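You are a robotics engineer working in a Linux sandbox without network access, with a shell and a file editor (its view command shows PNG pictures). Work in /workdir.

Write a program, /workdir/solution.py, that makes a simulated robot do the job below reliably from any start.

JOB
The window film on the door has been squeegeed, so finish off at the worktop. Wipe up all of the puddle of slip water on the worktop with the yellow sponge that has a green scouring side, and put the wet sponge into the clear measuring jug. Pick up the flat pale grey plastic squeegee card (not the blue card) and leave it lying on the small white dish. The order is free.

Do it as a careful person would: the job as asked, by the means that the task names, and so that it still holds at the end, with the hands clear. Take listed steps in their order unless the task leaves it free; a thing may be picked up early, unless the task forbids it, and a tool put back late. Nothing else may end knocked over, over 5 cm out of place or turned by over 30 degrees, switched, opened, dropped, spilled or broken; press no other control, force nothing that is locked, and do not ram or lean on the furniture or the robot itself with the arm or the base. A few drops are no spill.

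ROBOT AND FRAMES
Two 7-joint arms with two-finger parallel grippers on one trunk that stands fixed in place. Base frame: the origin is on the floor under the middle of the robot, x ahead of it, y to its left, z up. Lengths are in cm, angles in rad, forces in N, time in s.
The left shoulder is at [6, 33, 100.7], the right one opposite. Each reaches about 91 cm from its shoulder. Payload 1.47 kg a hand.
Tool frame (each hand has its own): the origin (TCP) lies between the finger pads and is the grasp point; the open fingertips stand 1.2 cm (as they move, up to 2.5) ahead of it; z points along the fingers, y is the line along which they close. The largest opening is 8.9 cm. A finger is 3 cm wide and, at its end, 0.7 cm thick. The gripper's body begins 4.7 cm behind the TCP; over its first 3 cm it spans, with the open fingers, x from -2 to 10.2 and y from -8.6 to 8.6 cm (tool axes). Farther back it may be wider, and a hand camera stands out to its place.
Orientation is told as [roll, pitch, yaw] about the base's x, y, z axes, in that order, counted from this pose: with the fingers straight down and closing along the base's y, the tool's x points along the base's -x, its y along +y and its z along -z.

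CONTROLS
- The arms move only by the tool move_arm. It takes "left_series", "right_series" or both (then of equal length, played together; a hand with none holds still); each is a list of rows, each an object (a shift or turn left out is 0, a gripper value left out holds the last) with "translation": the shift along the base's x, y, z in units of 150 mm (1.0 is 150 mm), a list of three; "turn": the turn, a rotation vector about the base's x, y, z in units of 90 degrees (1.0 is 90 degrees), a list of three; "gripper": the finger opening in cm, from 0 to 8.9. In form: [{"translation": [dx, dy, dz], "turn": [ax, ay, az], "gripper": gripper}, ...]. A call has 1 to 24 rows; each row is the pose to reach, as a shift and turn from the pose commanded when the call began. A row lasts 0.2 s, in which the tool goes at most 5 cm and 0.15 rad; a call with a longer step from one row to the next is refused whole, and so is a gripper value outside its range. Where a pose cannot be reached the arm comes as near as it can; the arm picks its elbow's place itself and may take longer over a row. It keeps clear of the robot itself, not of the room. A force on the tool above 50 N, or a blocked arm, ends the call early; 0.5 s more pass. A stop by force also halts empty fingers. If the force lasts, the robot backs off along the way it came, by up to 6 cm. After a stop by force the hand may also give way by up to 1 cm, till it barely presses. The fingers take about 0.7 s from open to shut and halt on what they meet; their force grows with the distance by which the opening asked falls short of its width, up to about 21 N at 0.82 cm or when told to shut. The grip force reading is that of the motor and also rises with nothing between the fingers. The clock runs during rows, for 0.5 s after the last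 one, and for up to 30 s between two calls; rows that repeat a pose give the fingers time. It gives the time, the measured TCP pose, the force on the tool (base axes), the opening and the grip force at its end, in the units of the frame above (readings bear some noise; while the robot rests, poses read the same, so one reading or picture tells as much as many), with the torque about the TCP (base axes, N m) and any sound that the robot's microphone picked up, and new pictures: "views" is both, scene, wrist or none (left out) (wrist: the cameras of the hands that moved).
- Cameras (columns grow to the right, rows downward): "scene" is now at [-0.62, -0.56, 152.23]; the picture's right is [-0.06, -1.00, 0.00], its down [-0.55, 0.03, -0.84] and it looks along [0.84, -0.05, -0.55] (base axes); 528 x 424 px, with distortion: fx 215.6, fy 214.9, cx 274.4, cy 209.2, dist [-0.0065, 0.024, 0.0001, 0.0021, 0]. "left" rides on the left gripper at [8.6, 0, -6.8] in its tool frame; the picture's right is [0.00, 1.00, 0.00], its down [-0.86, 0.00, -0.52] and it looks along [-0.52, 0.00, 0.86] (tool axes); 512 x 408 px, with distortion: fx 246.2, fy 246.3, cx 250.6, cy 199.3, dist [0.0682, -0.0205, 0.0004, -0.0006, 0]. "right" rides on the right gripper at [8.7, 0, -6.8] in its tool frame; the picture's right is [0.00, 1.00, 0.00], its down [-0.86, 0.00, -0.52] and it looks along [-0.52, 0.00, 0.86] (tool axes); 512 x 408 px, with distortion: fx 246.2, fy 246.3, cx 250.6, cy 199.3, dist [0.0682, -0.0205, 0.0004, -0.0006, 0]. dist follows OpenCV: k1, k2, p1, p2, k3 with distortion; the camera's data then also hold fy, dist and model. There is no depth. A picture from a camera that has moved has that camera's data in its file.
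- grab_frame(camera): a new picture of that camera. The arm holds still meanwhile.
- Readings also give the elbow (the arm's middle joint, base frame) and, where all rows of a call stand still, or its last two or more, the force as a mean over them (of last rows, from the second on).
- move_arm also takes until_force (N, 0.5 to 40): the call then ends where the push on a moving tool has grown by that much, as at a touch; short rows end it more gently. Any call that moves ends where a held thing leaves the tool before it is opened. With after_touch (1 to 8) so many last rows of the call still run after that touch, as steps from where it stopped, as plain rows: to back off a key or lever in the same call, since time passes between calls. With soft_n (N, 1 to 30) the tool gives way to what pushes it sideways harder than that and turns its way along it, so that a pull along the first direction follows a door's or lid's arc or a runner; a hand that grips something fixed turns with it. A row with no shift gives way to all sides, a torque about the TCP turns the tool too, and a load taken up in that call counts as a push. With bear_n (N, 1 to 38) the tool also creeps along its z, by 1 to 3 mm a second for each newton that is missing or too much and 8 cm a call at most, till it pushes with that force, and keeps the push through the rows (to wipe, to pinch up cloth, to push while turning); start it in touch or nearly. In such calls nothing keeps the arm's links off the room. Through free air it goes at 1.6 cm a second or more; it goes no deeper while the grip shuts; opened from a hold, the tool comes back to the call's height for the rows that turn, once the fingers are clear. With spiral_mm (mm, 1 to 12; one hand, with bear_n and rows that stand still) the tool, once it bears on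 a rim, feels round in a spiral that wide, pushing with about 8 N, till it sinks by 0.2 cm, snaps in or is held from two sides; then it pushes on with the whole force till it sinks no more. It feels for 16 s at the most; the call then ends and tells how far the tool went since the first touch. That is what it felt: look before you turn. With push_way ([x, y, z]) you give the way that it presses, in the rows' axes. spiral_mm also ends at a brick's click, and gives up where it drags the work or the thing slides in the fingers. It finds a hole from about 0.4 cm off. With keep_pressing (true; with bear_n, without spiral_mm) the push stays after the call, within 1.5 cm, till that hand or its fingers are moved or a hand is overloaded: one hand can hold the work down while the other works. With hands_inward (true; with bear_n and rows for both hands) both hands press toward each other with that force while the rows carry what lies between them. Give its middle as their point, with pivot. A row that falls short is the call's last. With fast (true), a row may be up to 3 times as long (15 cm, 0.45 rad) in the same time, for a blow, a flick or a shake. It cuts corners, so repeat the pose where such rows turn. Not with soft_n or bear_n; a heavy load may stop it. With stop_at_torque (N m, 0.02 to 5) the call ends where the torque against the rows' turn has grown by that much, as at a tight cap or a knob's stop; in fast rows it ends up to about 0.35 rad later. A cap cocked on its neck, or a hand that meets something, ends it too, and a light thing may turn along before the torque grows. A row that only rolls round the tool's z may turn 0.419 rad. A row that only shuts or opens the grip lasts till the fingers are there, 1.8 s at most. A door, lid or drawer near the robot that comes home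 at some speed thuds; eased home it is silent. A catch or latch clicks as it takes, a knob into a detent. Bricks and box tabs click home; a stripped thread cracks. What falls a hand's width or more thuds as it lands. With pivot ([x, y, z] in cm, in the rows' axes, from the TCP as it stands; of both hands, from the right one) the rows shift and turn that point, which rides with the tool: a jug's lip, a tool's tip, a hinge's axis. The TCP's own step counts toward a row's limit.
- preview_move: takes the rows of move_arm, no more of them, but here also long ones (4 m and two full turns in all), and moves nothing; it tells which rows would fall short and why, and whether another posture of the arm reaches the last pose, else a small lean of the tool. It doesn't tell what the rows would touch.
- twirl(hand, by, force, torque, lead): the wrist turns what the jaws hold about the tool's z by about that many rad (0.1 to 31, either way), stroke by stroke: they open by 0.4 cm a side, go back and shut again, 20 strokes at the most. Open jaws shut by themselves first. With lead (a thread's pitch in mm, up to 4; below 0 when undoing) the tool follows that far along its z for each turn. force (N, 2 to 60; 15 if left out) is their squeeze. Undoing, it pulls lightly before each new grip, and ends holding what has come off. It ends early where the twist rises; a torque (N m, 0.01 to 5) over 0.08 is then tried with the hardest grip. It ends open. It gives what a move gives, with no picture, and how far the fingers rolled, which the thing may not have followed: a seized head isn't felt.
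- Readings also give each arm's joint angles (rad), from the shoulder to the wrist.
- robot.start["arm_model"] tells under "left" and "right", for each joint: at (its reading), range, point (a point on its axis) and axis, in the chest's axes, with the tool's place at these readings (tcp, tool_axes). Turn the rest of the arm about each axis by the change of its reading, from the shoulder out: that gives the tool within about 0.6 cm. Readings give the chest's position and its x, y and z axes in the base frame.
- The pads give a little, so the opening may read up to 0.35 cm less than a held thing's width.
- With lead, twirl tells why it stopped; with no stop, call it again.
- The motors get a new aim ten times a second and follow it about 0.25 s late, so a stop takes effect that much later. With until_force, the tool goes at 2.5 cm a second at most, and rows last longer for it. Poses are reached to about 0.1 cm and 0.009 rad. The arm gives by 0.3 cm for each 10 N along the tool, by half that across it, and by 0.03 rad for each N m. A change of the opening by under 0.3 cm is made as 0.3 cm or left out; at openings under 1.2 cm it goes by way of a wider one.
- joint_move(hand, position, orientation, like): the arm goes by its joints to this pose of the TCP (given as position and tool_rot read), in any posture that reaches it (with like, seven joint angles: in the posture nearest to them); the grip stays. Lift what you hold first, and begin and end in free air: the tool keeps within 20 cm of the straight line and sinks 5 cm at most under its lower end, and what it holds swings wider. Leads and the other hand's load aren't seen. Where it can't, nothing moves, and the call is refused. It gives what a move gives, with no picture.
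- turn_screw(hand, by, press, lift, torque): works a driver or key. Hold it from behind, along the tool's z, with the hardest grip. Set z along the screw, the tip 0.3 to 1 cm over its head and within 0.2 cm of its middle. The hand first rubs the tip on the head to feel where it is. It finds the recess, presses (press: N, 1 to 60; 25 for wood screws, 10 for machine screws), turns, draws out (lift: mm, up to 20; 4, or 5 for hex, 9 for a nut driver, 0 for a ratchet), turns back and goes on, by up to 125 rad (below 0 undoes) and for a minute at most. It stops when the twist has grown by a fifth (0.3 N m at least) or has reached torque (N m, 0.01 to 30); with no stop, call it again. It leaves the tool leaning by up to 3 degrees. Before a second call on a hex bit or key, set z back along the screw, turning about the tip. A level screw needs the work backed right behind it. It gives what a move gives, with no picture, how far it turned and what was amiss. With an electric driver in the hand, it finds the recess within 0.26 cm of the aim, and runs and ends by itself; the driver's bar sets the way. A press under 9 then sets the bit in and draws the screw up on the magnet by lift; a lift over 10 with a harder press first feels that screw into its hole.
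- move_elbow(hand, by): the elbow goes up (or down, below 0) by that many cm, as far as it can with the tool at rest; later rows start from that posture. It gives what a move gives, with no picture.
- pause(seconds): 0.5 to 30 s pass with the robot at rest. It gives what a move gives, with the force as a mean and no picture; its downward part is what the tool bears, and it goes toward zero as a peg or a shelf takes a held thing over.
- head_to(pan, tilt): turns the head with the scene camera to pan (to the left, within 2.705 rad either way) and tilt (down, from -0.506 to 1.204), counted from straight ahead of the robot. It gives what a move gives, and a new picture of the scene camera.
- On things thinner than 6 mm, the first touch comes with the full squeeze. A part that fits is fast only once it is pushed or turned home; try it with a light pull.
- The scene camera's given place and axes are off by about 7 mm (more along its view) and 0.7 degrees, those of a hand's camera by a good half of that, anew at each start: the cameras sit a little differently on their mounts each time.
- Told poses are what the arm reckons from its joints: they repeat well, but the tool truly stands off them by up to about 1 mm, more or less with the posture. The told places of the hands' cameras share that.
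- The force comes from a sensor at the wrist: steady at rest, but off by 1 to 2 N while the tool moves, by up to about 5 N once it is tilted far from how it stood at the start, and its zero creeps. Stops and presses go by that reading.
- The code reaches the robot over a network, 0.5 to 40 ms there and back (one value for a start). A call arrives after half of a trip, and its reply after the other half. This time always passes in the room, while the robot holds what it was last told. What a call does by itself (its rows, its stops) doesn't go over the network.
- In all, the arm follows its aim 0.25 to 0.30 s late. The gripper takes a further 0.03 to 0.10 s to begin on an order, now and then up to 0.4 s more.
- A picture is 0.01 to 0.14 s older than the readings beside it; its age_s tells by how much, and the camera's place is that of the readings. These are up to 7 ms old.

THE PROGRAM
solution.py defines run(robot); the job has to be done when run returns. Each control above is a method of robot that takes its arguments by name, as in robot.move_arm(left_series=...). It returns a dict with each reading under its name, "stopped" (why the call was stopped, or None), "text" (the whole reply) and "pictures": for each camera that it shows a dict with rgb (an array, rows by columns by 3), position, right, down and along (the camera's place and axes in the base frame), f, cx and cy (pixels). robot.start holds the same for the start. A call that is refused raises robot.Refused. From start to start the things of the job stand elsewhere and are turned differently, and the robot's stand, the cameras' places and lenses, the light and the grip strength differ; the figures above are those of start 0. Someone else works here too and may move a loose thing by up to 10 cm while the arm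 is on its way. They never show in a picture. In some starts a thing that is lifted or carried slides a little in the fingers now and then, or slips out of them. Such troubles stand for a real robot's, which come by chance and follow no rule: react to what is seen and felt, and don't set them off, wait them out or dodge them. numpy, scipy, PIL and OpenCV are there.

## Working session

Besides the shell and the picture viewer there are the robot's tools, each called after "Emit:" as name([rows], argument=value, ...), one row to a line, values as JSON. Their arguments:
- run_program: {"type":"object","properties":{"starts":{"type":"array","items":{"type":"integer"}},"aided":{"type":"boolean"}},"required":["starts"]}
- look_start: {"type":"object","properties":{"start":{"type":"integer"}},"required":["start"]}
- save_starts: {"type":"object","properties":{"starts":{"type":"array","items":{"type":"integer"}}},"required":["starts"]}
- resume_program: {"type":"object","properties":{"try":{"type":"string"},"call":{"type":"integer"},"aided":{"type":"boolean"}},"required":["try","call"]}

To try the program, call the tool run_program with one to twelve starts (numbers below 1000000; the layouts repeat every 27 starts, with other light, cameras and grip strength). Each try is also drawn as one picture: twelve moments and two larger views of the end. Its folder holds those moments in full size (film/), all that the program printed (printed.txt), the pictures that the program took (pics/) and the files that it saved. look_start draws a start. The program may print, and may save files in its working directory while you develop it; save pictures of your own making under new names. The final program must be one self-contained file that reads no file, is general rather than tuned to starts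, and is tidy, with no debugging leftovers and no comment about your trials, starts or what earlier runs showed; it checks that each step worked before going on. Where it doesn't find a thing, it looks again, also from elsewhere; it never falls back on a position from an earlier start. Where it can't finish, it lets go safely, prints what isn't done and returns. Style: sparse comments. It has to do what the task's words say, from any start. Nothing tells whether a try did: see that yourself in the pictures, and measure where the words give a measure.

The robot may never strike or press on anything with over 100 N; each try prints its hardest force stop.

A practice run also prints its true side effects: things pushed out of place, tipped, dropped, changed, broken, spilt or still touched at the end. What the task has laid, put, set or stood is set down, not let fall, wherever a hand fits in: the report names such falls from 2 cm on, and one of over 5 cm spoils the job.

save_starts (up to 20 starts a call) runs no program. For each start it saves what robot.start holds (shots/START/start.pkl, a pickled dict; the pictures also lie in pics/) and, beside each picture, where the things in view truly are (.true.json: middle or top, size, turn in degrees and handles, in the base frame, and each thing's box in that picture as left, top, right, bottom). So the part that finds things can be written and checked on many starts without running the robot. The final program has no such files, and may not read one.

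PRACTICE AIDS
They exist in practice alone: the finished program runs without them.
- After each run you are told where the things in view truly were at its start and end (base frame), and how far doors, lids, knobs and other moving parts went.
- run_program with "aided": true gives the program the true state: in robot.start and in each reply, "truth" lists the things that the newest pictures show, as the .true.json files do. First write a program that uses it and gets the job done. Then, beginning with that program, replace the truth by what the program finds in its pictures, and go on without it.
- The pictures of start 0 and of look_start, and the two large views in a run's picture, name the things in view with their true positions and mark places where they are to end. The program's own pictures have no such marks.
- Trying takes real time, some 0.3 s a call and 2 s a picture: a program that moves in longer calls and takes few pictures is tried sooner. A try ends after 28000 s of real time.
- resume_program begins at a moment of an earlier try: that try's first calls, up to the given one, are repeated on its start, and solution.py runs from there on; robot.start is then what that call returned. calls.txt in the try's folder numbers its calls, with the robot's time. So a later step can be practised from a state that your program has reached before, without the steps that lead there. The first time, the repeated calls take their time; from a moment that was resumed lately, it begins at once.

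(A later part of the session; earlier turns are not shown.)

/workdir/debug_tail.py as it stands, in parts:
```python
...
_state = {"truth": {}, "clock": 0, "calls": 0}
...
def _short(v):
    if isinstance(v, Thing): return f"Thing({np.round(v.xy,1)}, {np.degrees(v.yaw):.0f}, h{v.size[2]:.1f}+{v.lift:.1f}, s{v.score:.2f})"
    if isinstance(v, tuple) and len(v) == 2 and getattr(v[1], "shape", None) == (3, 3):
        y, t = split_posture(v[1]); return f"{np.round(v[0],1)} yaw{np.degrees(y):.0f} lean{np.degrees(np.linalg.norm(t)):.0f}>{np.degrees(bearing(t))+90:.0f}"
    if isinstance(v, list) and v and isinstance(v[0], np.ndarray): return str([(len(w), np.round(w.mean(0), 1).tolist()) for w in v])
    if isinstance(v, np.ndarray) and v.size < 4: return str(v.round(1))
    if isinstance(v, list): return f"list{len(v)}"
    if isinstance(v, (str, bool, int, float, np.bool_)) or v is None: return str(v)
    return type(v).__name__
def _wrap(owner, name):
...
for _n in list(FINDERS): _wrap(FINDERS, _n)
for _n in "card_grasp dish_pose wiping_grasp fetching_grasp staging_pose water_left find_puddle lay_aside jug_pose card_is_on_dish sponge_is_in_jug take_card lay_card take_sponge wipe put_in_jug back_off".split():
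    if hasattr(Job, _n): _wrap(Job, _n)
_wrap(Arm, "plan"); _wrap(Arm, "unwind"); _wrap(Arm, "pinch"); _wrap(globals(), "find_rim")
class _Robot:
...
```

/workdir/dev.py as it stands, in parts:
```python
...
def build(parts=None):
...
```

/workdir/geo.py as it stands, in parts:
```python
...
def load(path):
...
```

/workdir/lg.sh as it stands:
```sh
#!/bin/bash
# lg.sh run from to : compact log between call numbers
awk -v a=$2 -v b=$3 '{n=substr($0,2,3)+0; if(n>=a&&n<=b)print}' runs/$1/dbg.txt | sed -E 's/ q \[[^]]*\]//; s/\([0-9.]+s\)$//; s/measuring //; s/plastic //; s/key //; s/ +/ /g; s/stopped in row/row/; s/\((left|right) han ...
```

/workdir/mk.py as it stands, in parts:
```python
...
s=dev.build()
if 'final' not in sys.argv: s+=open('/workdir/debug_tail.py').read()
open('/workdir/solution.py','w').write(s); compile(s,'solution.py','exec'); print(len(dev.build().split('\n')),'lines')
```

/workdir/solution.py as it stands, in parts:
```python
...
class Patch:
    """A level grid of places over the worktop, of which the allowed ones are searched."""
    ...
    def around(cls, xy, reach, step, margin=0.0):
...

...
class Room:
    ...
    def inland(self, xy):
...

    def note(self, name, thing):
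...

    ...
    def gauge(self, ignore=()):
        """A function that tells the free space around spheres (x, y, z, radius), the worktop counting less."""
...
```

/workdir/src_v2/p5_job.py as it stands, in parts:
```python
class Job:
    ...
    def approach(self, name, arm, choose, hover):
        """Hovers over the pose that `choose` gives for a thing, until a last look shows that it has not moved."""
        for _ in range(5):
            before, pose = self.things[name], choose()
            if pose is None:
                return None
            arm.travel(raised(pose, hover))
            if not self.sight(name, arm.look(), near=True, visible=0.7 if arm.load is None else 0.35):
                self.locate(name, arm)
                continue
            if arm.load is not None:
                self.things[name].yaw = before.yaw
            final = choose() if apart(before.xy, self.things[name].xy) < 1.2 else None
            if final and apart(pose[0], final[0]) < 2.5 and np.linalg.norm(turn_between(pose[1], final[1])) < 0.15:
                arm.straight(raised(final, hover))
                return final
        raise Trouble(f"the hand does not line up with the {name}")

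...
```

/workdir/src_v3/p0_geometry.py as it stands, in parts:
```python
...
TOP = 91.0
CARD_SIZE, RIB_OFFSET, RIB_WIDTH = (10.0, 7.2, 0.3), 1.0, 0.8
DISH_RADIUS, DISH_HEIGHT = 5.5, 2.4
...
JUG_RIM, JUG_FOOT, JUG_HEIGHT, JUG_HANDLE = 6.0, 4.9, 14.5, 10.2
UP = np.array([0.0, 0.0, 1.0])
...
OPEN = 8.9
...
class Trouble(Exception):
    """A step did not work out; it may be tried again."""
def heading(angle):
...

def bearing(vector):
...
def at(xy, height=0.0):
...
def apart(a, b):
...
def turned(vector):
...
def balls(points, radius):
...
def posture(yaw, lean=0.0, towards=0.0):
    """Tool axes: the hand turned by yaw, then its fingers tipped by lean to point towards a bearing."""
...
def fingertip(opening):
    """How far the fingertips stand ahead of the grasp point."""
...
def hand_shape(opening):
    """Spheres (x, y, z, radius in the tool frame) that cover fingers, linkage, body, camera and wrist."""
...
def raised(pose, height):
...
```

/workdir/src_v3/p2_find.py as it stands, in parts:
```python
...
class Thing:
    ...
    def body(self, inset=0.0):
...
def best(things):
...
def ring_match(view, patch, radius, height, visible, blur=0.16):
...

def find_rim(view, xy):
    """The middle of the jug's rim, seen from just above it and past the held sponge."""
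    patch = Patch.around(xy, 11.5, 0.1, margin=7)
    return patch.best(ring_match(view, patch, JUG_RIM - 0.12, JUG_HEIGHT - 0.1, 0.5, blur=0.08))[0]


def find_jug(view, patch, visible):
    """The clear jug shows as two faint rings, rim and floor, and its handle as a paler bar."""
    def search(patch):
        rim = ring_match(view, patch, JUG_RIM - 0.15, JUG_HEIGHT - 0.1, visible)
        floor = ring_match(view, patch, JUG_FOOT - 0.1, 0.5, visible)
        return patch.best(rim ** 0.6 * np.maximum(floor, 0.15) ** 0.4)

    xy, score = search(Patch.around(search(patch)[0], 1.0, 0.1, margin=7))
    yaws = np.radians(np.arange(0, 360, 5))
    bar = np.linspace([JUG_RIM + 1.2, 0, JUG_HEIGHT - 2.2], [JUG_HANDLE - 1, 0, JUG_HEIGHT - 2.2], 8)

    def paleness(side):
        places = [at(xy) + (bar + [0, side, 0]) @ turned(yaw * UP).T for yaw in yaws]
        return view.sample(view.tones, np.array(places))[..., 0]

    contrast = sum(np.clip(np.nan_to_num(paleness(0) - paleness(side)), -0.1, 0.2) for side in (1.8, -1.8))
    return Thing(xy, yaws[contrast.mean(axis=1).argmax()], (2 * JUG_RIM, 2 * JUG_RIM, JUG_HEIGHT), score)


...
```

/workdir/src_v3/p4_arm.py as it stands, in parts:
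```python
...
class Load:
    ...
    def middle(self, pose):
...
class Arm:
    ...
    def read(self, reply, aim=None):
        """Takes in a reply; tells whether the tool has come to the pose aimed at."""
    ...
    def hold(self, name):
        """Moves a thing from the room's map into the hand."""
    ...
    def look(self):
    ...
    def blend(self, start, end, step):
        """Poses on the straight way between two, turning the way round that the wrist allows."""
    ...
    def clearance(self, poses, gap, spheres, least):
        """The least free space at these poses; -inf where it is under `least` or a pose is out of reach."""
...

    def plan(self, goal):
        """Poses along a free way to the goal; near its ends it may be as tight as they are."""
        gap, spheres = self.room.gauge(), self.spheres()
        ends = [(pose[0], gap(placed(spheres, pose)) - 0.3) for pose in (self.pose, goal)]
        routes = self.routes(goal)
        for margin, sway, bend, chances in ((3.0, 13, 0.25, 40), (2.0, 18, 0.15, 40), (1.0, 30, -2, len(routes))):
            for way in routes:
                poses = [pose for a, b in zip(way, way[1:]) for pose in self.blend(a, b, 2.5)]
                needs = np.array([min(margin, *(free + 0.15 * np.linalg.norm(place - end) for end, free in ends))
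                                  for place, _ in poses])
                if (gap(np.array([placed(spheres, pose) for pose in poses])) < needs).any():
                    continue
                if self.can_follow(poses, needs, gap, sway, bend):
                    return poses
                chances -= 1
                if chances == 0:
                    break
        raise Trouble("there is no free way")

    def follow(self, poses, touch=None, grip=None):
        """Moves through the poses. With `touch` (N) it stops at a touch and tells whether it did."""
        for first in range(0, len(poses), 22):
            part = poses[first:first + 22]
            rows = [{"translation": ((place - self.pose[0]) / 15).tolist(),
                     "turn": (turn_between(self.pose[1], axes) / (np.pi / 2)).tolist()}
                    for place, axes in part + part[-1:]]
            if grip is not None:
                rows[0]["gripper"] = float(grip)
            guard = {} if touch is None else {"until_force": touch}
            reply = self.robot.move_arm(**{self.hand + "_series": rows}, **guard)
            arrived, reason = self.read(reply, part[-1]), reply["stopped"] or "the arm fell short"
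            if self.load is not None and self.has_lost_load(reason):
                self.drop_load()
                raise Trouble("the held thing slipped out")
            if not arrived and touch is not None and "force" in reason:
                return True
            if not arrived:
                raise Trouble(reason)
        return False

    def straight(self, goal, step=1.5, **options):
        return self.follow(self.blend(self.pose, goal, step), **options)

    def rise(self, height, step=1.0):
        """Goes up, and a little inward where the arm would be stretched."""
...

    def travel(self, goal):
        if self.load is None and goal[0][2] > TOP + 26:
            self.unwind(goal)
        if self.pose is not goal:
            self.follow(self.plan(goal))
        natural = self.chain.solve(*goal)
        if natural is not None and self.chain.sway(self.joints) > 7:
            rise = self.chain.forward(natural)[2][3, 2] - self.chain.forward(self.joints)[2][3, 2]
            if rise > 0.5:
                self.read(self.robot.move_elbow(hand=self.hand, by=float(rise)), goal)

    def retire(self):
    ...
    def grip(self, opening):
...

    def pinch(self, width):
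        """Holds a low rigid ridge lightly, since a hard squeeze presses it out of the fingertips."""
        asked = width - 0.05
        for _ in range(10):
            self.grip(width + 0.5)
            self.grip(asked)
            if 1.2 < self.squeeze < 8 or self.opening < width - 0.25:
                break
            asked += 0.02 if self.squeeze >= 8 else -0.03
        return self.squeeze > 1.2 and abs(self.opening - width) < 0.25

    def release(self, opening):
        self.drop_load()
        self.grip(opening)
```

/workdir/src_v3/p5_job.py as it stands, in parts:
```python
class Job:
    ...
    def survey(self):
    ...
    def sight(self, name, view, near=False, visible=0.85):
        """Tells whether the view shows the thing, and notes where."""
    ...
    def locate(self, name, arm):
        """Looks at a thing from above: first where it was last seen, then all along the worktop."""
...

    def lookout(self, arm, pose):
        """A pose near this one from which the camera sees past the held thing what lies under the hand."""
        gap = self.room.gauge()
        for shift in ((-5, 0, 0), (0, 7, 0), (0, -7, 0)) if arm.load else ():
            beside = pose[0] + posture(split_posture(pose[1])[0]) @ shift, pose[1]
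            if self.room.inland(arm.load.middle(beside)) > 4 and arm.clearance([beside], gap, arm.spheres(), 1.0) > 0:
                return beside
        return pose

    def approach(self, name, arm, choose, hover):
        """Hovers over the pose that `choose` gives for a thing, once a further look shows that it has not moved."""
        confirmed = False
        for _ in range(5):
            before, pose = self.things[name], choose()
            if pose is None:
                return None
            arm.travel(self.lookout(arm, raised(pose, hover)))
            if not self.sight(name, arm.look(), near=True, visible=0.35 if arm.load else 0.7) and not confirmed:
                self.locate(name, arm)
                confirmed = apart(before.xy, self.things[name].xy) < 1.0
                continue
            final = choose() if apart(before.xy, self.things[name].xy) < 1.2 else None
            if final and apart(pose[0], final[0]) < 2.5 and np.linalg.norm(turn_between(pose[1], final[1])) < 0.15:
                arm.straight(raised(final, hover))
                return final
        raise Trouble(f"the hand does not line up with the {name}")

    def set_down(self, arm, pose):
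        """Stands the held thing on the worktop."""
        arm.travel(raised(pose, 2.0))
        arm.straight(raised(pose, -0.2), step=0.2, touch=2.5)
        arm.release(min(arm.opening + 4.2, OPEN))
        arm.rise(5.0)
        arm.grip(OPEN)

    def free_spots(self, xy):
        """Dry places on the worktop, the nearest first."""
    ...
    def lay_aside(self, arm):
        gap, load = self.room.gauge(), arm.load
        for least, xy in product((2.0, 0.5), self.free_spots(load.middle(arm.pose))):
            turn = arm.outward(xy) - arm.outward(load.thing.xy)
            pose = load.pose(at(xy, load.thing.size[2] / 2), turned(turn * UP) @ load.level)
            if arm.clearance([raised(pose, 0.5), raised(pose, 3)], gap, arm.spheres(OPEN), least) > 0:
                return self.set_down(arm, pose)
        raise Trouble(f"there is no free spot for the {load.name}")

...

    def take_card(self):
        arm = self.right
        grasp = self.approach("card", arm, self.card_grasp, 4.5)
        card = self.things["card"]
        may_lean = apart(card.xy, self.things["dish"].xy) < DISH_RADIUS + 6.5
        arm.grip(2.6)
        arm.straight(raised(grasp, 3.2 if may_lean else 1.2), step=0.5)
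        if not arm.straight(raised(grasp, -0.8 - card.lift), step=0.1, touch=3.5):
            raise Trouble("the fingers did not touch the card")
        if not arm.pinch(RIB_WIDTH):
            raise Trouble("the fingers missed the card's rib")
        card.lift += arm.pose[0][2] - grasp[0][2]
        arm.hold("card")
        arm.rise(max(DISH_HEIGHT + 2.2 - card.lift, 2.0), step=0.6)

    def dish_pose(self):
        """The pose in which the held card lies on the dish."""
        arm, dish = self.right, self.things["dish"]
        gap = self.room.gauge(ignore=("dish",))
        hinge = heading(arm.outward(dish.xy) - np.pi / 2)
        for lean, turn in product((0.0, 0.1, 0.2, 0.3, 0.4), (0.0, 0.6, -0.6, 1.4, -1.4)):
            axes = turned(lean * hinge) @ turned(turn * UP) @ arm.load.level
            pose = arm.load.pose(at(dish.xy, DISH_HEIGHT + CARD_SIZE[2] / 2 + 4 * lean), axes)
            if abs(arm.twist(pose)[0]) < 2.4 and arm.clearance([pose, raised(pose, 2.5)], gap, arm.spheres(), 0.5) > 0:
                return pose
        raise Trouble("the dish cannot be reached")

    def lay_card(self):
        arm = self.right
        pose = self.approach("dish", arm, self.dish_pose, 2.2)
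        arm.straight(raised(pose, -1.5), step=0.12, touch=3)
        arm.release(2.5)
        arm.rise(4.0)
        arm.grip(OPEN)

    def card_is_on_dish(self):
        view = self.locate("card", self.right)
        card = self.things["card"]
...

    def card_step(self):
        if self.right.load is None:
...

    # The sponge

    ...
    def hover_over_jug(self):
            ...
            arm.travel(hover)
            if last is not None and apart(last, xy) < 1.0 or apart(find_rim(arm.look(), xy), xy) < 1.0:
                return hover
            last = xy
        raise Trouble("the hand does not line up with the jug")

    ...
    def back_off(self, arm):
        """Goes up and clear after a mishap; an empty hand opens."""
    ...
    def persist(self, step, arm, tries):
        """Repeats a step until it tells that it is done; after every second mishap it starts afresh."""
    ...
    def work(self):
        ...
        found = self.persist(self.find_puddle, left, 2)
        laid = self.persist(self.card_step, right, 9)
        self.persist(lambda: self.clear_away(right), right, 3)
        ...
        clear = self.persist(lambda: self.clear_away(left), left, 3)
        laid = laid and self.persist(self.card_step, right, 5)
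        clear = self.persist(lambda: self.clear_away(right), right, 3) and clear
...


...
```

```bash
cd /workdir && python3 - <<'E'
import re
def sub(f,a,b):
    s=open(f).read(); assert s.count(a)==1,(f,a,s.count(a)); open(f,'w').write(s.replace(a,b))
def cut(f,a,b,new):
    s=open(f).read(); i=s.index(a); j=s.index(b,i); open(f,'w').write(s[:i]+new+s[j:])
G,F,A,J='src/p0_geometry.py','src/p2_find.py','src/p4_arm.py','src/p5_job.py'
sub(G,"CARD_SIZE, RIB_OFFSET, RIB_WIDTH = (10.0, 7.2, 0.3), 1.0, 0.8","CARD_SIZE, RIB_OFFSET, CARD_HOVER = (10.0, 7.2, 0.3), 1.0, 1.5")
cut(F,"def find_rim(","def find_jug(",'''def find_rim(view, xy, radius, height, visible):
    """The middle of a round rim near a place and how well it shows, seen from just above and past the held thing."""
    patch = Patch.around(xy, 11.5, 0.1, margin=7)
    return patch.best(ring_match(view, patch, radius, height - 0.1, visible, blur=0.08))


''')
cut(A,"    def pinch(","    def release(",'''    def drag(self, shift, press):
        """Slides the fingertips along while they bear down with a force (N)."""
        rows = [{"translation": (share * shift / 15).tolist()} for share in np.linspace(0.05, 1, 20)]
        self.read(self.robot.move_arm(**{self.hand + "_series": rows}, bear_n=press))

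''')
sub(A,"def follow(self, poses, touch=None, grip=None):","def follow(self, poses, touch=None):")
sub(A,'''            if grip is not None:
                rows[0]["gripper"] = float(grip)
''','')
sub(A,'''    def straight(self, goal, step=1.5, **options):
        return self.follow(self.blend(self.pose, goal, step), **options)''','''    def straight(self, goal, step=1.5, touch=None):
        return self.follow(self.blend(self.pose, goal, step), touch)''')
sub(A,'''    def plan(self, goal):
        """Poses along a free way to the goal; near its ends it may be as tight as they are."""
        gap, spheres = self.room.gauge(), self.spheres()''','''    def plan(self, goal, ignore):
        """Poses along a free way to the goal; near its ends it may be as tight as they are."""
        gap, spheres = self.room.gauge(ignore), self.spheres()''')
sub(A,"    def travel(self, goal):","    def travel(self, goal, ignore=()):")
sub(A,"self.follow(self.plan(goal))","self.follow(self.plan(goal, ignore))")
cut(J,"    def lookout(","    def approach(","")
sub(J,'''            arm.travel(self.lookout(arm, raised(pose, hover)))
            if not self.sight(name, arm.look(), near=True, visible=0.35 if arm.load else 0.7) and not confirmed:''','''            arm.travel(raised(pose, hover))
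            if not self.sight(name, arm.look(), near=True, visible=0.7) and not confirmed:''')
sub(J,'''    def set_down(self, arm, pose):
        """Stands the held thing on the worktop."""
        arm.travel(raised(pose, 2.0))
        arm.straight(raised(pose, -0.2), step=0.2, touch=2.5)
        arm.release(min(arm.opening + 4.2, OPEN))''','''    def set_down(self, arm, pose):
        """Stands the held thing on the worktop."""
        is_card = arm.load.name == "card"
        arm.travel(raised(pose, DISH_HEIGHT + CARD_HOVER if is_card else 2.0), ignore=("dish",) if is_card else ())
        arm.straight(raised(pose, -0.2), step=0.2, touch=2.5)
        arm.release(2.5 if is_card else OPEN)''')
sub(J,"self.free_spots(load.middle(arm.pose))","self.free_spots(load.thing.xy if load.name == \"card\" else load.middle(arm.pose))")
cut(J,"    def take_card(","    def dish_pose(",'''    def draw_card_clear(self):
        """Slides the card away from the dish with the shut fingertips."""
        arm, card = self.right, self.things["card"]
        gap = self.room.gauge(ignore=("card", "dish"))
        away, outward = bearing(card.xy - self.things["dish"].xy), arm.outward(card.xy)
        spot = at(card.xy, CARD_SIZE[2]) + 2.0 * heading(away)
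        for turn, lean, yaw in product((0.0, 0.5, -0.5, 1.0, -1.0), (0.0, 0.2, 0.4), (np.pi, 2.0, -2.0)):
            shift, axes = 4.0 * heading(away + turn), posture(outward + yaw, lean, outward)
            pose = spot - fingertip(0) * axes[:, 2], axes
            moved = balls(card.body(0.5) + shift, 0.5)
            way = [raised(pose, 4.5), pose, (pose[0] + shift, axes)]
            is_free = self.room.inland(at(card.xy) + shift) > 3.5 and gap(moved) > 0.2
            if is_free and arm.clearance(way, gap, hand_shape(0), 0.5) > 0:
                break
        else:
            raise Trouble("there is no room to draw the card clear")
        arm.travel(way[0])
        arm.grip(0)
        if not arm.straight(raised(pose, -0.6), step=0.2, touch=2.5):
            raise Trouble("the fingers did not touch the card")
        arm.drag(shift, 4)
        arm.rise(4.0)
        arm.grip(OPEN)

    def take_card(self):
        arm = self.right
        grasp = self.approach("card", arm, self.card_grasp, 4.5)
        card = self.things["card"]
        arm.grip(2.6)
        if arm.straight(raised(grasp, 1.2), step=0.5, touch=4):
            raise Trouble("the fingers met something on their way down")
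        if not arm.straight(raised(grasp, -0.8 - card.lift), step=0.1, touch=3.5):
            raise Trouble("the fingers did not touch the card")
        arm.grip(0)
        if not 0.4 < arm.opening < 1.5:
            raise Trouble("the fingers missed the card's rib")
        card.lift += arm.pose[0][2] - grasp[0][2]
        arm.hold("card")
        arm.rise(max(DISH_HEIGHT - card.lift, 0) + CARD_HOVER, step=0.6)

''')
cut(J,"    def lay_card(","    def card_is_on_dish(",'''    def hover_over_dish(self):
        """Carries the card low to the dish till the rim shows all round it; gives the pose to lay it in, or None."""
        arm = self.right
        for _ in range(3):
            dish = self.things["dish"]
            arm.travel(raised(self.dish_pose(), CARD_HOVER), ignore=("dish",))
            xy, score = find_rim(arm.look(), dish.xy, DISH_RADIUS, DISH_HEIGHT, 0.3)
            if score < 0.7:
                break
            self.room.note("dish", replace(dish, xy=xy))
            if apart(xy, dish.xy) < 1.2:
                return self.dish_pose()
        return None

    def lay_card(self):
        arm, pose = self.right, self.hover_over_dish()
        if pose is None:
            return self.lay_aside(arm)
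        arm.straight(raised(pose, 0.7), step=0.4, touch=3) or arm.straight(raised(pose, -1.5), step=0.12, touch=3)
        arm.release(2.5)
        arm.rise(4.0)
        arm.grip(OPEN)

''')
cut(J,"    def card_step(","    # The sponge",'''    def card_is_caught(self):
        """Whether the card leans on the dish or lies under its rim."""
        card, dish = self.things["card"], self.things["dish"]
        nearest = np.linalg.norm(card.body()[:, :2] - dish.xy, axis=1).min()
        return apart(card.xy, dish.xy) > DISH_RADIUS + 0.5 > nearest

    def card_step(self):
        if self.right.load is None:
            if self.card_is_on_dish():
                return True
            if self.card_is_caught():
                self.draw_card_clear()
                return False
            self.take_card()
        self.lay_card()
        return False

''')
sub(J,'''            if last is not None and apart(last, xy) < 1.0 or apart(find_rim(arm.look(), xy), xy) < 1.0:
                return hover
''','''            if last is not None and apart(last, xy) < 1.0:
                return hover
            if apart(find_rim(arm.look(), xy, JUG_RIM - 0.12, JUG_HEIGHT, 0.5)[0], xy) < 1.0:
                return hover
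''')
sub(J,"self.persist(self.card_step, right, 9)","self.persist(self.card_step, right, 20)")
sub(J,"self.persist(self.card_step, right, 5)","self.persist(self.card_step, right, 12)")
sub('debug_tail.py','_wrap(Arm, "pinch"); ','_wrap(Arm, "drag"); ')
sub('debug_tail.py','take_card lay_card','take_card lay_card draw_card_clear hover_over_dish')
sub('debug_tail.py','''    if isinstance(v, list) and v and''','''    if isinstance(v, tuple) and len(v) == 2 and isinstance(v[1], float): return f"{np.round(v[0],1)} s{v[1]:.2f}"
    if isinstance(v, list) and v and''')
E
cat > exp_drop2.py <<'E'

def _run(robot):
    job = Job(robot); job.survey(); arm = job.right
    rng = np.random.default_rng(int(1000 * abs(robot.start["right_position"][0] * robot.start["left_position"][1])) + 7)
    left = [3]; lay = job.lay_card
    def lay_or_let_go():
        if left[0] == 0: return lay()
        left[0] -= 1
        pose = job.dish_pose()
        for _ in range(50):
            d, a = rng.uniform(4.5, 10), rng.uniform(-3.14, 3.14)
            goal = pose[0] + d * heading(a) + 1.5 * UP, pose[1]
            if job.room.inland(goal[0]) > 5 and arm.clearance([goal], job.room.gauge(("dish",)), arm.spheres(), 1.0) > 0: break
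        arm.travel(goal, ignore=("dish",)); arm.release(2.5); arm.rise(4); arm.grip(OPEN)
        t = {t["name"]: t for t in robot.grab_frame(camera="right")["truth"]}
        c, dsh = t.get("plastic card"), t.get("key dish")
        if c and dsh: print(f"let go at {d:.1f}: lies {apart(c['centre'], dsh['centre']):.1f} off, tilt {c['tilt']}")
    job.lay_card = lay_or_let_go
    print("laid", job.persist(job.card_step, arm, 20)); arm.retire()
E
cat > mkx.py <<'E'
import dev,sys
s=dev.build()+open('/workdir/debug_tail.py').read()+open(sys.argv[1]).read()
compile(s,'x','exec'); open('/workdir/solution.py','w').write(s)
E
python3 mkx.py exp_drop2.py
```

```text
(no output)
```

Emit:
run_program(starts=[28,38,71], aided=true)

```text
start 28: the program ran to its end; ended at 208 s after 102 calls; force stops 0; side effects: sponge was laid on the spill, not wiped over it; picture: runs/027_start28/film.png
truly, at the start (base frame, cm): sponge middle [73.9, 13.2, 92.6]; measuring jug middle [67.3, 34.2, 98.2], turned 29.0 degrees; plastic card middle [69.2, -25.1, 91.3], turned 164.0 degrees; key dish middle [61.4, -42.0, 92.2], turned -23.0 degrees
truly, at the end (base frame, cm): sponge middle [73.9, 13.2, 92.6]; measuring jug middle [67.3, 34.2, 98.2], turned 29.0 degrees; plastic card middle [61.3, -38.4, 93.7], turned 173.0 degrees; key dish middle [61.6, -38.2, 92.2], turned -19.0 degrees; sprayer trigger middle [83.5, 43.6, 111.5], turned to -0.0 degrees (shut 0.0, open 22.0); spray head middle [86.1, 44.6, 104.2], turned 20.0 degrees
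truly, parts that move: sprayer trigger turns from 0 (shut) to 22 (open) degrees: -0 at the start, -0 to -0 on the way, -0 at the end; tool drawer slides from 0 (shut) to 420 (open) mm: 0 at the start, 0 to 0 on the way, 0 at the end; tape drawer slides from 0 (shut) to 420 (open) mm: 0 at the start, 0 to 0 on the way, 0 at the end
let go at 8.3: lies 8.6 off, tilt 16
let go at 8.3: lies 10.7 off, tilt 12
let go at 7.7: lies 8.3 off, tilt 16
laid True

start 38: the program ran to its end; ended at 437 s after 218 calls; force stops 0; side effects: sponge was laid on the spill, not wiped over it; picture: runs/027_start38/film.png
truly, at the start (base frame, cm): sponge middle [60.6, 15.6, 92.6]; measuring jug middle [58.8, 41.4, 98.2], turned -23.0 degrees; plastic card middle [68.6, -35.8, 91.3], turned 13.0 degrees; key dish middle [67.7, -49.9, 92.2], turned 17.0 degrees
truly, at the end (base frame, cm): sponge middle [60.6, 15.6, 92.6]; measuring jug middle [58.8, 41.4, 98.2], turned -23.0 degrees; plastic card middle [67.1, -49.1, 93.7], turned 26.0 degrees; key dish middle [67.7, -49.9, 92.2], turned 16.0 degrees; sprayer trigger middle [78.8, 43.6, 111.5], turned to -0.0 degrees (shut 0.0, open 22.0); spray head middle [81.4, 44.6, 104.2], turned 20.0 degrees
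truly, parts that move: sprayer trigger turns from 0 (shut) to 22 (open) degrees: -0 at the start, -0 to -0 on the way, -0 at the end; tool drawer slides from 0 (shut) to 420 (open) mm: 0 at the start, 0 to 0 on the way, 0 at the end
let go at 6.7: lies 8.4 off, tilt 21
let go at 5.8: lies 7.8 off, tilt 19
let go at 6.5: lies 8.0 off, tilt 23
Trying again: the fingers missed the card's rib.
Trying again: the held thing slipped out.
Trying again: the held thing slipped out.
Trying again: the held thing slipped out.
Trying again: the fingers missed the card's rib.
Trying again: the held thing slipped out.
Trying again: the held thing slipped out.
Trying again: the fingers missed the card's rib.
laid True

start 71: the program ran to its end; ended at 186 s after 92 calls; force stops 0; side effects: sponge was laid on the spill, not wiped over it; picture: runs/027_start71/film.png
truly, at the start (base frame, cm): sponge middle [58.6, 23.9, 92.6]; measuring jug middle [77.3, 23.8, 98.2], turned 146.0 degrees; plastic card middle [66.2, -20.9, 91.3], turned -127.0 degrees; key dish middle [57.7, -40.0, 92.2], turned 84.0 degrees; shelf lamp dimmer middle [50.4, 83.9, 115.2], turned to 0.0 degrees (shut 0.0, open 270.0); porch lamp dimmer middle [54.0, 83.9, 115.2], turned to 0.0 degrees (shut 0.0, open 270.0)
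truly, at the end (base frame, cm): sponge middle [58.6, 23.9, 92.6]; measuring jug middle [77.3, 23.8, 98.2], turned 146.0 degrees; plastic card middle [57.7, -40.3, 93.7], turned -133.0 degrees; key dish middle [57.7, -40.0, 92.2], turned 83.0 degrees; sprayer trigger middle [87.2, 46.7, 111.5], turned to -0.0 degrees (shut 0.0, open 22.0)
truly, parts that move: shelf lamp dimmer turns from 0 (shut) to 270 (open) degrees: 0 at the start, 0 to 0 on the way, 0 at the end; porch lamp dimmer turns from 0 (shut) to 270 (open) degrees: 0 at the start, 0 to 0 on the way, 0 at the end; sprayer trigger turns from 0 (shut) to 22 (open) degrees: -0 at the start, -0 to -0 on the way, -0 at the end; tool drawer slides from 0 (shut) to 420 (open) mm: 0 at the start, 0 to 0 on the way, 0 at the end; tape drawer slides from 0 (shut) to 420 (open) mm: 0 at the start, 0 to 0 on the way, 0 at the end
let go at 9.5: lies 9.8 off, tilt 15
let go at 4.9: lies 6.9 off, tilt 18
Trying again: the held thing slipped out.
laid True
```

```bash
cd /workdir && cat > lc.sh <<'E'
#!/bin/bash
# card log
./lg.sh $1 $2 $3 ' plan \[|unwind|card_grasp|dish_pose|back_off|take_card ->|card_is_on_dish|lay_card ->|drag |o 8\.[89]' | sed -E 's/sponge\[[^]]*\] //; s/jug\[[^]]*\] //; s/Thing//; s/right //; s/, / /g'
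E
chmod +x lc.sh; ./lc.sh 027_start38 88 175 | cut -c1-110
```

```text
88 3 [70.42 -59.14 98.06] F [0.1 0.1 0.3] o 2.56 0.0 
89 8 [70.43 -59.11 94.74] F [0.1 0.0 0.0] o 2.56 0.1 
90 22 [70.45 -59.17 93.89] F [0.4 0.2 0.8] o 2.56 0.4 row 13 : touch
91 3 [70.41 -59.17 94.17] F [-0.2 0.3 1.7] o 0.0 20.5 row 3 : the held thing left the tool; the commanded 
91 take_card RAISED Trouble("the fingers missed the card's rib")
92 3 [70.42 -59.17 94.29] F [0.4 0.0 2.8] o 1.48 0.0 
93 7 [70.4 -59.18 100.01] F [0.4 0.2 0.0] o 1.48 0.1 
96 pic card[70.7 -59.1 91.3] dish[67.7 -49.9 92.2]
96 card 0.85 -> ([ 70.6 -59.2] 24 h0.3+0.0 s0.94) 
96 dish 0.85 -> ([ 67.6 -50. ] 0 h2.3+0.0 s0.99) 
98 pic card[70.7 -59.1 91.3] dish[67.7 -49.9 92.2]
98 card 0.7 -> ([ 70.6 -59.2] 24 h0.3+0.0 s0.94) 
100 3 [69.99 -58.26 98.27] F [0.4 0.2 0.3] o 2.56 0.1 
101 8 [69.99 -58.21 94.95] F [0.4 0.3 0.4] o 2.56 0.0 
102 22 [70.06 -58.18 93.89] F [0.3 0.3 1.4] o 2.56 0.2 row 16 : touch
103 3 [70.06 -58.17 93.94] F [0.6 0.2 1.7] o 0.8 24.5 
104 8 [70.01 -58.19 97.63] F [0.1 0.4 0.3] o 0.0 20.0 row 8 : the held thing left the tool; the commanded 
104 take_card RAISED Trouble('the held thing slipped out')
105 3 [70.0 -58.19 97.62] F [0.1 0.4 0.3] o 1.48 0.1 
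106 4 [70.02 -58.15 99.96] F [0.3 0.2 0.1] o 1.48 0.0 
110 pic card[71.3 -59.9 91.3] dish[67.7 -49.9 92.2]
110 card 0.85 -> ([ 71. -60.] 24 h0.3+0.0 s0.95) 
110 dish 0.85 -> ([ 67.6 -50. ] 0 h2.3+0.0 s0.99) 
112 pic card[71.3 -59.9 91.3] dish[67.7 -49.9 92.2]
112 card 0.7 -> ([ 71.1 -60. ] 24 h0.3+0.0 s0.94) 
114 3 [70.49 -58.98 98.25] F [0.3 0.1 0.2] o 2.56 0.1 
115 8 [70.49 -58.98 95.0] F [0.4 -0.1 0.1] o 2.56 0.1 
116 22 [70.51 -58.96 93.86] F [0.0 0.5 1.1] o 2.56 0.0 row 16 : touch
117 3 [70.51 -58.96 93.91] F [0.5 0.4 1.5] o 0.8 24.9 
118 8 [70.47 -58.96 96.05] F [0.3 0.2 0.4] o 0.0 20.3 row 5 : the held thing left the tool; the commanded 
118 take_card RAISED Trouble('the held thing slipped out')
119 3 [70.47 -58.96 96.05] F [0.4 0.2 0.3] o 1.48 0.1 
120 5 [70.46 -58.95 100.0] F [0.1 0.0 0.1] o 1.48 0.0 
123 pic card[71.5 -60.2 91.3] dish[67.7 -49.9 92.2]
123 card 0.85 -> ([ 71.3 -60.2] 26 h0.3+0.0 s0.94) 
123 dish 0.85 -> ([ 67.6 -50. ] 0 h2.3+0.0 s0.99) 
125 pic card[71.5 -60.2 91.3] dish[67.7 -49.9 92.2]
125 card 0.7 -> ([ 71.4 -60.3] 26 h0.3+0.0 s0.93) 
127 3 [70.74 -59.28 98.28] F [0.2 0.1 0.3] o 2.56 0.1 
128 8 [70.73 -59.28 94.97] F [0.0 0.3 0.3] o 2.56 0.0 
129 22 [70.76 -59.29 93.87] F [0.1 0.5 1.5] o 2.56 0.6 row 17 : touch
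130 3 [70.76 -59.29 93.92] F [0.4 0.6 1.2] o 0.8 24.5 
131 8 [70.73 -59.27 97.67] F [0.1 0.4 0.1] o 0.8 25.2 
132 6 [69.1 -54.47 97.78] F [0.8 0.4 1.0] o 0.0 20.0 row 3 : the held thing left the tool; the commanded 
132 hover_over_dish RAISED Trouble('the held thing slipped out')
132 lay_card RAISED Trouble('the held thing slipped out')
133 3 [69.13 -54.45 97.74] F [0.4 0.1 0.0] o 1.48 0.1 
134 4 [69.12 -54.47 100.01] F [0.3 0.1 0.1] o 1.48 0.2 
138 pic card[71.8 -60.5 91.3] dish[67.7 -49.9 92.2]
138 card 0.85 -> ([ 71.5 -60.6] 30 h0.3+0.0 s0.94) 
138 dish 0.85 -> ([ 67.6 -50. ] 0 h2.3+0.0 s0.99) 
140 pic card[71.8 -60.5 91.3] dish[67.7 -49.9 92.2]
140 card 0.7 -> ([ 71.6 -60.6] 30 h0.3+0.0 s0.93) 
142 3 [70.88 -59.68 98.27] F [0.2 0.2 0.2] o 2.56 0.2 
143 8 [70.87 -59.66 95.01] F [0.2 0.1 0.3] o 2.56 0.0 
144 22 [70.92 -59.64 93.85] F [0.3 0.3 1.2] o 2.56 0.5 row 16 : touch
145 3 [70.93 -59.67 94.12] F [0.2 0.5 3.7] o 0.0 20.3 
145 take_card RAISED Trouble("the fingers missed the card's rib")
146 3 [70.95 -59.68 94.24] F [0.1 0.3 5.8] o 1.48 0.0 
147 8 [70.88 -59.64 99.96] F [0.4 0.1 0.0] o 1.48 0.1 
150 pic card[71.2 -59.6 91.3] dish[67.7 -49.9 92.2]
150 card 0.85 -> ([ 71. -59.7] 30 h0.3+0.0 s0.95) 
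150 dish 0.85 -> ([ 67.6 -50. ] 0 h2.3+0.0 s0.99) 
152 pic card[71.2 -59.6 91.3] dish[67.7 -49.9 92.2]
152 card 0.7 -> ([ 71.1 -59.7] 30 h0.3+0.0 s0.93) 
154 3 [70.31 -58.73 98.27] F [0.5 0.2 0.0] o 2.56 0.0 
155 8 [70.34 -58.72 95.01] F [0.3 -0.1 0.2] o 2.56 0.0 
156 22 [70.36 -58.71 93.87] F [0.1 0.1 1.0] o 2.56 0.4 row 16 : touch
157 3 [70.36 -58.71 93.91] F [0.8 -0.2 1.0] o 0.8 25.1 
158 8 [70.31 -58.7 95.62] F [0.1 0.3 0.3] o 0.0 20.0 row 4 : the held thing left the tool; the commanded 
158 take_card RAISED Trouble('the held thing slipped out')
159 3 [70.31 -58.7 95.57] F [0.2 0.2 0.0] o 1.48 0.1 
160 6 [70.31 -58.71 99.99] F [0.7 0.3 0.2] o 1.48 0.1 
164 pic card[71.3 -59.8 91.3] dish[67.7 -49.9 92.2]
164 card 0.85 -> ([ 71.1 -59.9] 30 h0.3+0.0 s0.95) 
164 dish 0.85 -> ([ 67.6 -50. ] 0 h2.3+0.0 s0.99) 
166 pic card[71.3 -59.8 91.3] dish[67.7 -49.9 92.2]
166 card 0.7 -> ([ 71.2 -60. ] 30 h0.3+0.0 s0.94) 
168 3 [70.52 -59.04 98.31] F [0.5 0.3 0.0] o 2.56 0.0 
169 8 [70.46 -59.11 95.06] F [0.5 0.3 0.4] o 2.56 0.1 
170 22 [70.49 -59.09 93.87] F [0.3 0.3 1.3] o 2.56 0.2 row 17 : touch
171 3 [70.49 -59.09 93.9] F [0.6 0.4 1.0] o 0.8 24.8 
172 8 [70.53 -59.02 95.26] F [0.4 0.4 -0.3] o 0.0 20.6 row 3 : the held thing left the tool; the commanded 
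172 take_card RAISED Trouble('the held thing slipped out')
173 3 [70.52 -59.02 95.28] F [0.5 0.2 -0.2] o 1.48 0.0 
174 6 [70.48 -58.94 99.94] F [0.4 0.2 -0.1] o 1.48 0.1 
```

```bash
cd /workdir && ./lc.sh 027_start28 4 102 | grep -E " pic |draw_card|rim" | cut -c1-110
```

```text
4 pic card[69.2 -25.1 91.3] dish[61.4 -42.0 92.2]
6 pic card[69.2 -25.1 91.3] dish[61.4 -42.0 92.2]
8 pic card[69.2 -25.1 91.3] dish[61.4 -42.0 92.2]
19 pic card[70.0 -41.4 92.8] dish[61.4 -42.0 92.2]
21 pic card[70.0 -41.4 92.8] dish[61.4 -42.0 92.2]
27 draw_card_clear -> None 
29 pic card[72.6 -41.3 91.3] dish[61.4 -42.0 92.2]
31 pic card[72.6 -41.3 91.3] dish[61.6 -38.2 92.2]
42 pic card[68.9 -46.0 92.6] dish[61.6 -38.2 92.2]
44 pic card[68.9 -46.0 92.6] dish[61.6 -38.2 92.2]
50 draw_card_clear -> None 
52 pic card[70.9 -47.8 91.3] dish[61.6 -38.2 92.2]
54 pic card[70.9 -47.8 91.3] dish[61.6 -38.2 92.2]
65 pic card[66.3 -45.1 92.9] dish[61.6 -38.2 92.2]
67 pic card[66.3 -45.1 92.9] dish[61.6 -38.2 92.2]
73 draw_card_clear -> None 
75 pic card[68.1 -47.4 91.3] dish[61.5 -38.2 92.2]
82 draw_card_clear -> None 
84 pic card[70.3 -50.6 91.3] dish[61.5 -38.2 92.2]
86 pic card[70.3 -50.6 91.3] dish[61.5 -38.2 92.2]
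94 pic card[61.4 -38.5 95.2] dish[61.5 -38.2 92.2]
94 find_rim [ 61.5 -38.2] 5.5 2.4 0.3 -> [ 61.4 -38.2] s0.95 
101 pic card[61.3 -38.4 93.7] dish[61.6 -38.2 92.2]
```

```bash
cd /workdir && ./lg.sh 027_start38 4 218 | grep -E "card_grasp|take_card|draw_card|left the tool" | awk '/card_grasp/{g=$0;next} {print g " || " $0; g=""}' | cut -c1-170 | grep -v "^ || .*take_card RAISED"; grep -E "^\[(14[45]| 90| 91|157)" runs/027_start38/dbg.txt | cut -c1-200
```

```text
8 card_grasp -> [ 68.3 -34.9 93.8] yaw-168 lean0>90  || 14 take_card -> None 
 || 27 draw_card_clear -> None 
31 card_grasp -> [ 61.5 -39.9 93.8] yaw-153 lean0>90  || 37 take_card -> None 
 || 50 draw_card_clear -> None 
 || 59 draw_card_clear -> None 
63 card_grasp -> [ 52.8 -52.6 93.8] yaw-160 lean0>90  || 69 take_card -> None 
 || 82 draw_card_clear -> None 
86 card_grasp -> [ 70.5 -59.1 93.8] yaw-156 lean6>-22  || 91 right 3 [70.41, -59.17, 94.17] F [-0.2, 0.3, 1.7] o 0.0 20.5 row 3 : the held thing left the tool; the comman
98 card_grasp -> [ 70. -58.2 93.8] yaw-156 lean6>-22  || 104 right 8 [70.01, -58.19, 97.63] F [0.1, 0.4, 0.3] o 0.0 20.0 row 8 : the held thing left the tool; the command
112 card_grasp -> [ 70.5 -59. 93.8] yaw-156 lean6>-22  || 118 right 8 [70.47, -58.96, 96.05] F [0.3, 0.2, 0.4] o 0.0 20.3 row 5 : the held thing left the tool; the comman
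125 card_grasp -> [ 70.7 -59.3 93.8] yaw-155 lean6>-22  || 131 take_card -> None 
 || 132 right 6 [69.1, -54.47, 97.78] F [0.8, 0.4, 1.0] o 0.0 20.0 row 3 : the held thing left the tool; the commanded 
140 card_grasp -> [ 70.9 -59.6 93.8] yaw-150 lean6>-22  || 145 take_card RAISED Trouble("the fingers missed the card's rib")
152 card_grasp -> [ 70.4 -58.7 93.8] yaw-150 lean6>-22  || 158 right 8 [70.31, -58.7, 95.62] F [0.1, 0.3, 0.3] o 0.0 20.0 row 4 : the held thing left the tool; the comman
166 card_grasp -> [ 70.5 -59. 93.8] yaw-150 lean6>-22  || 172 right 8 [70.53, -59.02, 95.26] F [0.4, 0.4, -0.3] o 0.0 20.6 row 3 : the held thing left the tool; the comma
179 card_grasp -> [ 70.4 -58.9 93.8] yaw-150 lean6>-22  || 184 right 3 [70.39, -58.92, 94.1] F [0.3, 0.5, 1.8] o 0.0 20.2 row 3 : the held thing left the tool; the comman
 || 198 draw_card_clear -> None 
202 card_grasp -> [ 70.8 -61.6 93.8] yaw-153 lean11>-24  || 208 take_card -> None 
[ 90  185.8]     move_arm right 22 [70.45, -59.17, 93.89] F [0.4, 0.2, 0.8] o 2.56 0.4 q [-0.3, 0.8, -0.2, 1.0, 0.1, 1.2, -0.9] stopped in row 13 (right hand): the force on the tool changed by as much
[ 91  187.4]     move_arm right 3 [70.41, -59.17, 94.17] F [-0.2, 0.3, 1.7] o 0.0 20.5 q [-0.3, 0.8, -0.2, 1.0, 0.1, 1.3, -0.9] stopped in row 3 (right hand): the held thing left the tool; the command
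[ 91  187.4] take_card RAISED Trouble("the fingers missed the card's rib")
[144  291.1]     move_arm right 22 [70.92, -59.64, 93.85] F [0.3, 0.3, 1.2] o 2.56 0.5 q [-0.4, 0.8, 0.1, 0.9, -0.1, 1.3, -0.9] stopped in row 16 (right hand): the force on the tool changed by as much
[145  292.6]     move_arm right 3 [70.93, -59.67, 94.12] F [0.2, 0.5, 3.7] o 0.0 20.3 q [-0.4, 0.8, 0.1, 0.9, -0.1, 1.3, -0.9] 
[145  292.6] take_card RAISED Trouble("the fingers missed the card's rib")
[157  315.1]     move_arm right 3 [70.36, -58.71, 93.91] F [0.8, -0.2, 1.0] o 0.8 25.1 q [-0.4, 0.8, 0.1, 1.0, -0.0, 1.2, -0.9] 
```

```bash
cd /workdir && ./lc.sh 027_start38 185 218 | cut -c1-120; ./lc.sh 027_start38 9 16 | cut -c1-110;  ./lc.sh 027_start38 32 39 | cut -c1-110; ./lc.sh 027_start38 64 71 | cut -c1-110
```

```text
185 3 [70.4 -58.93 94.26] F [0.8 0.0 2.9] o 1.48 0.1 
186 7 [70.46 -58.92 99.94] F [0.5 0.0 0.2] o 1.48 0.0 
191 pic card[70.7 -58.9 91.3] dish[67.7 -49.9 92.2]
191 card 0.85 -> ([ 70.5 -59. ] 27 h0.3+0.0 s0.93) 
191 dish 0.85 -> ([ 67.6 -49.9] 0 h2.3+0.0 s0.99) 
193 3 [70.64 -60.76 98.23] F [0.2 0.2 0.1] o 0.0 20.3 
194 23 [70.71 -60.73 93.97] F [0.7 0.0 0.8] o 0.0 20.6 
195 5 [70.71 -60.74 93.97] F [0.3 0.0 0.9] o 0.0 20.7 row 3 : touch
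196 20 [72.0 -64.47 93.96] F [0.3 1.0 2.6] o 0.0 19.1 
197 6 [71.97 -64.55 97.7] F [0.3 0.0 0.1] o 0.0 20.8 
198 draw_card_clear -> None 
200 pic card[71.9 -62.6 91.3] dish[67.7 -49.9 92.2]
200 card 0.85 -> ([ 71.6 -62.7] 28 h0.3+0.0 s0.94) 
200 dish 0.85 -> ([ 67.6 -50. ] 0 h2.3+0.0 s0.99) 
202 pic card[71.9 -62.6 91.3] dish[67.7 -49.9 92.2]
202 card 0.7 -> ([ 71.7 -62.7] 27 h0.3+0.0 s0.93) 
204 3 [70.74 -61.7 98.08] F [0.4 0.0 0.1] o 2.56 0.1 
205 8 [70.79 -61.66 94.67] F [0.4 0.0 0.0] o 2.56 0.0 
206 22 [70.8 -61.66 94.03] F [0.5 0.1 1.0] o 2.56 0.0 row 12 : touch
207 3 [70.8 -61.65 94.05] F [0.5 0.1 0.6] o 0.8 24.9 
208 8 [70.78 -61.71 97.62] F [0.3 0.0 0.0] o 0.8 25.3 
209 7 [66.63 -48.96 97.63] F [0.5 0.1 -0.1] o 0.8 25.0 
210 pic card[67.5 -49.7 94.9] dish[67.7 -49.9 92.2]
210 find_rim [ 67.6 -50. ] 5.5 2.4 0.3 -> [ 67.5 -50.1] s0.93 
210 hover_over_dish -> [ 66.6 -49.1 96.2] yaw-153 lean11>-23 
211 4 [66.5 -49.09 96.84] F [0.5 0.1 0.0] o 0.8 24.4 
212 20 [66.56 -49.11 96.43] F [0.5 0.0 0.4] o 0.8 24.9 row 7 : touch
213 3 [66.54 -49.12 96.54] F [0.9 -0.5 2.5] o 2.43 0.1 
214 6 [66.55 -49.08 100.41] F [0.2 0.2 0.1] o 2.43 0.0 
217 pic card[67.1 -49.1 93.7] dish[67.7 -49.9 92.2]
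217 card 0.85 -> ([ 66.9 -49.1] 26 h0.3+2.4 s0.73) 
217 dish 0.85 -> ([ 67.5 -50. ] 0 h2.3+0.0 s0.82) 
10 3 [68.33 -34.97 98.27] F [0.1 0.2 -0.3] o 2.56 0.1 
11 8 [68.33 -34.96 94.98] F [0.4 -0.1 -0.1] o 2.56 0.1 
12 22 [68.39 -34.97 93.81] F [-0.2 0.3 0.6] o 2.56 0.1 row 17 : touch
13 3 [68.38 -34.97 93.83] F [-0.1 0.2 0.5] o 0.8 25.2 
14 8 [68.33 -34.94 97.7] F [0.4 0.1 -0.3] o 0.8 25.1 
15 6 [63.21 -43.72 97.7] F [0.0 0.6 -0.2] o 0.8 25.0 
16 3 [63.21 -43.72 97.7] F [0.1 0.5 0.0] o 2.53 0.0 
33 3 [61.46 -39.82 97.96] F [0.4 0.2 0.2] o 2.64 0.0 
34 8 [61.48 -39.8 94.63] F [0.3 -0.1 0.0] o 2.64 0.0 
35 22 [61.53 -39.83 93.85] F [0.0 0.2 0.8] o 2.64 0.2 row 13 : touch
36 3 [61.53 -39.84 93.87] F [0.2 -0.1 0.5] o 0.8 24.3 
37 8 [61.49 -39.8 97.68] F [0.0 0.2 -0.3] o 0.8 25.0 
38 6 [61.52 -50.98 97.67] F [0.2 0.1 -0.3] o 0.8 25.4 
39 3 [61.52 -50.97 97.66] F [0.2 0.1 -0.2] o 2.53 0.1 
65 3 [52.65 -52.51 98.04] F [0.2 0.2 0.2] o 2.64 0.1 
66 8 [52.7 -52.54 94.76] F [0.2 0.4 0.0] o 2.64 0.1 
67 22 [52.7 -52.55 93.83] F [0.3 0.5 1.0] o 2.64 0.1 row 14 : touch
68 3 [52.7 -52.56 93.85] F [0.4 0.3 0.8] o 0.8 24.6 
69 8 [52.62 -52.56 97.68] F [0.4 0.3 0.0] o 0.8 24.9 
70 8 [69.37 -55.1 97.58] F [0.4 0.2 -0.6] o 0.8 24.9 
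71 3 [69.38 -55.11 97.67] F [0.2 0.3 -0.1] o 2.53 0.0 
```

```bash
cd /workdir && cat > exp_grip5.py <<'E'

def _run(robot):
    job = Job(robot); job.survey(); arm = job.right
    job.locate("card", arm)
    out = []
    for roll, pitch, twice in [(0,0,0),(0.08,0,0),(-0.08,0,0),(0,0.1,0),(0,-0.1,0),(0.08,0.07,0),(0,0,1),(0.08,0,1),(-0.08,0,1),(0,0.1,1),(0.08,0.07,1),(0,0,0)]:
        try:
            base = job.approach("card", arm, job.card_grasp, 4.5)
            tip = base[0] + 2.5 * base[1][:, 2]
            axes = turned(roll * base[1][:, 0] + pitch * base[1][:, 1]) @ base[1]
            grasp = tip - 2.5 * axes[:, 2], axes
            arm.grip(2.6); arm.straight(raised(grasp, 1.2), step=0.5); arm.straight(raised(grasp, -0.8), step=0.1, touch=3.5)
            z = arm.measured[0][2]
            if twice:
                arm.grip(1.3); arm.straight(raised(arm.pose, -0.6), step=0.05, touch=4)
            arm.grip(0)
            info = f"r{roll} p{pitch} {'twice' if twice else 'once'} z{z:.2f}>{arm.measured[0][2]:.2f}"
            if arm.opening < 0.4:
                out.append(info + " POP"); job.back_off(arm); continue
            arm.hold("card"); t0 = _state["clock"]
            try:
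                arm.rise(1.5, step=0.6); p = arm.pose; r = (p[0] + [0, -3, 0], p[1])
                arm.follow([x for k in range(4) for x in arm.blend(p, r, 1.6) + arm.blend(r, p, 1.6)])
                arm.straight(raised(arm.pose, -1.4), step=0.4); arm.release(2.5); out.append(info + " held")
            except Trouble:
                out.append(info + f" LOST {_state['clock']-t0:.0f}s")
            job.back_off(arm)
        except Trouble as e:
            out.append(str(e)); job.back_off(arm)
    print("; ".join(out))
E
python3 mkx.py exp_grip5.py
```

```text
(no output)
```

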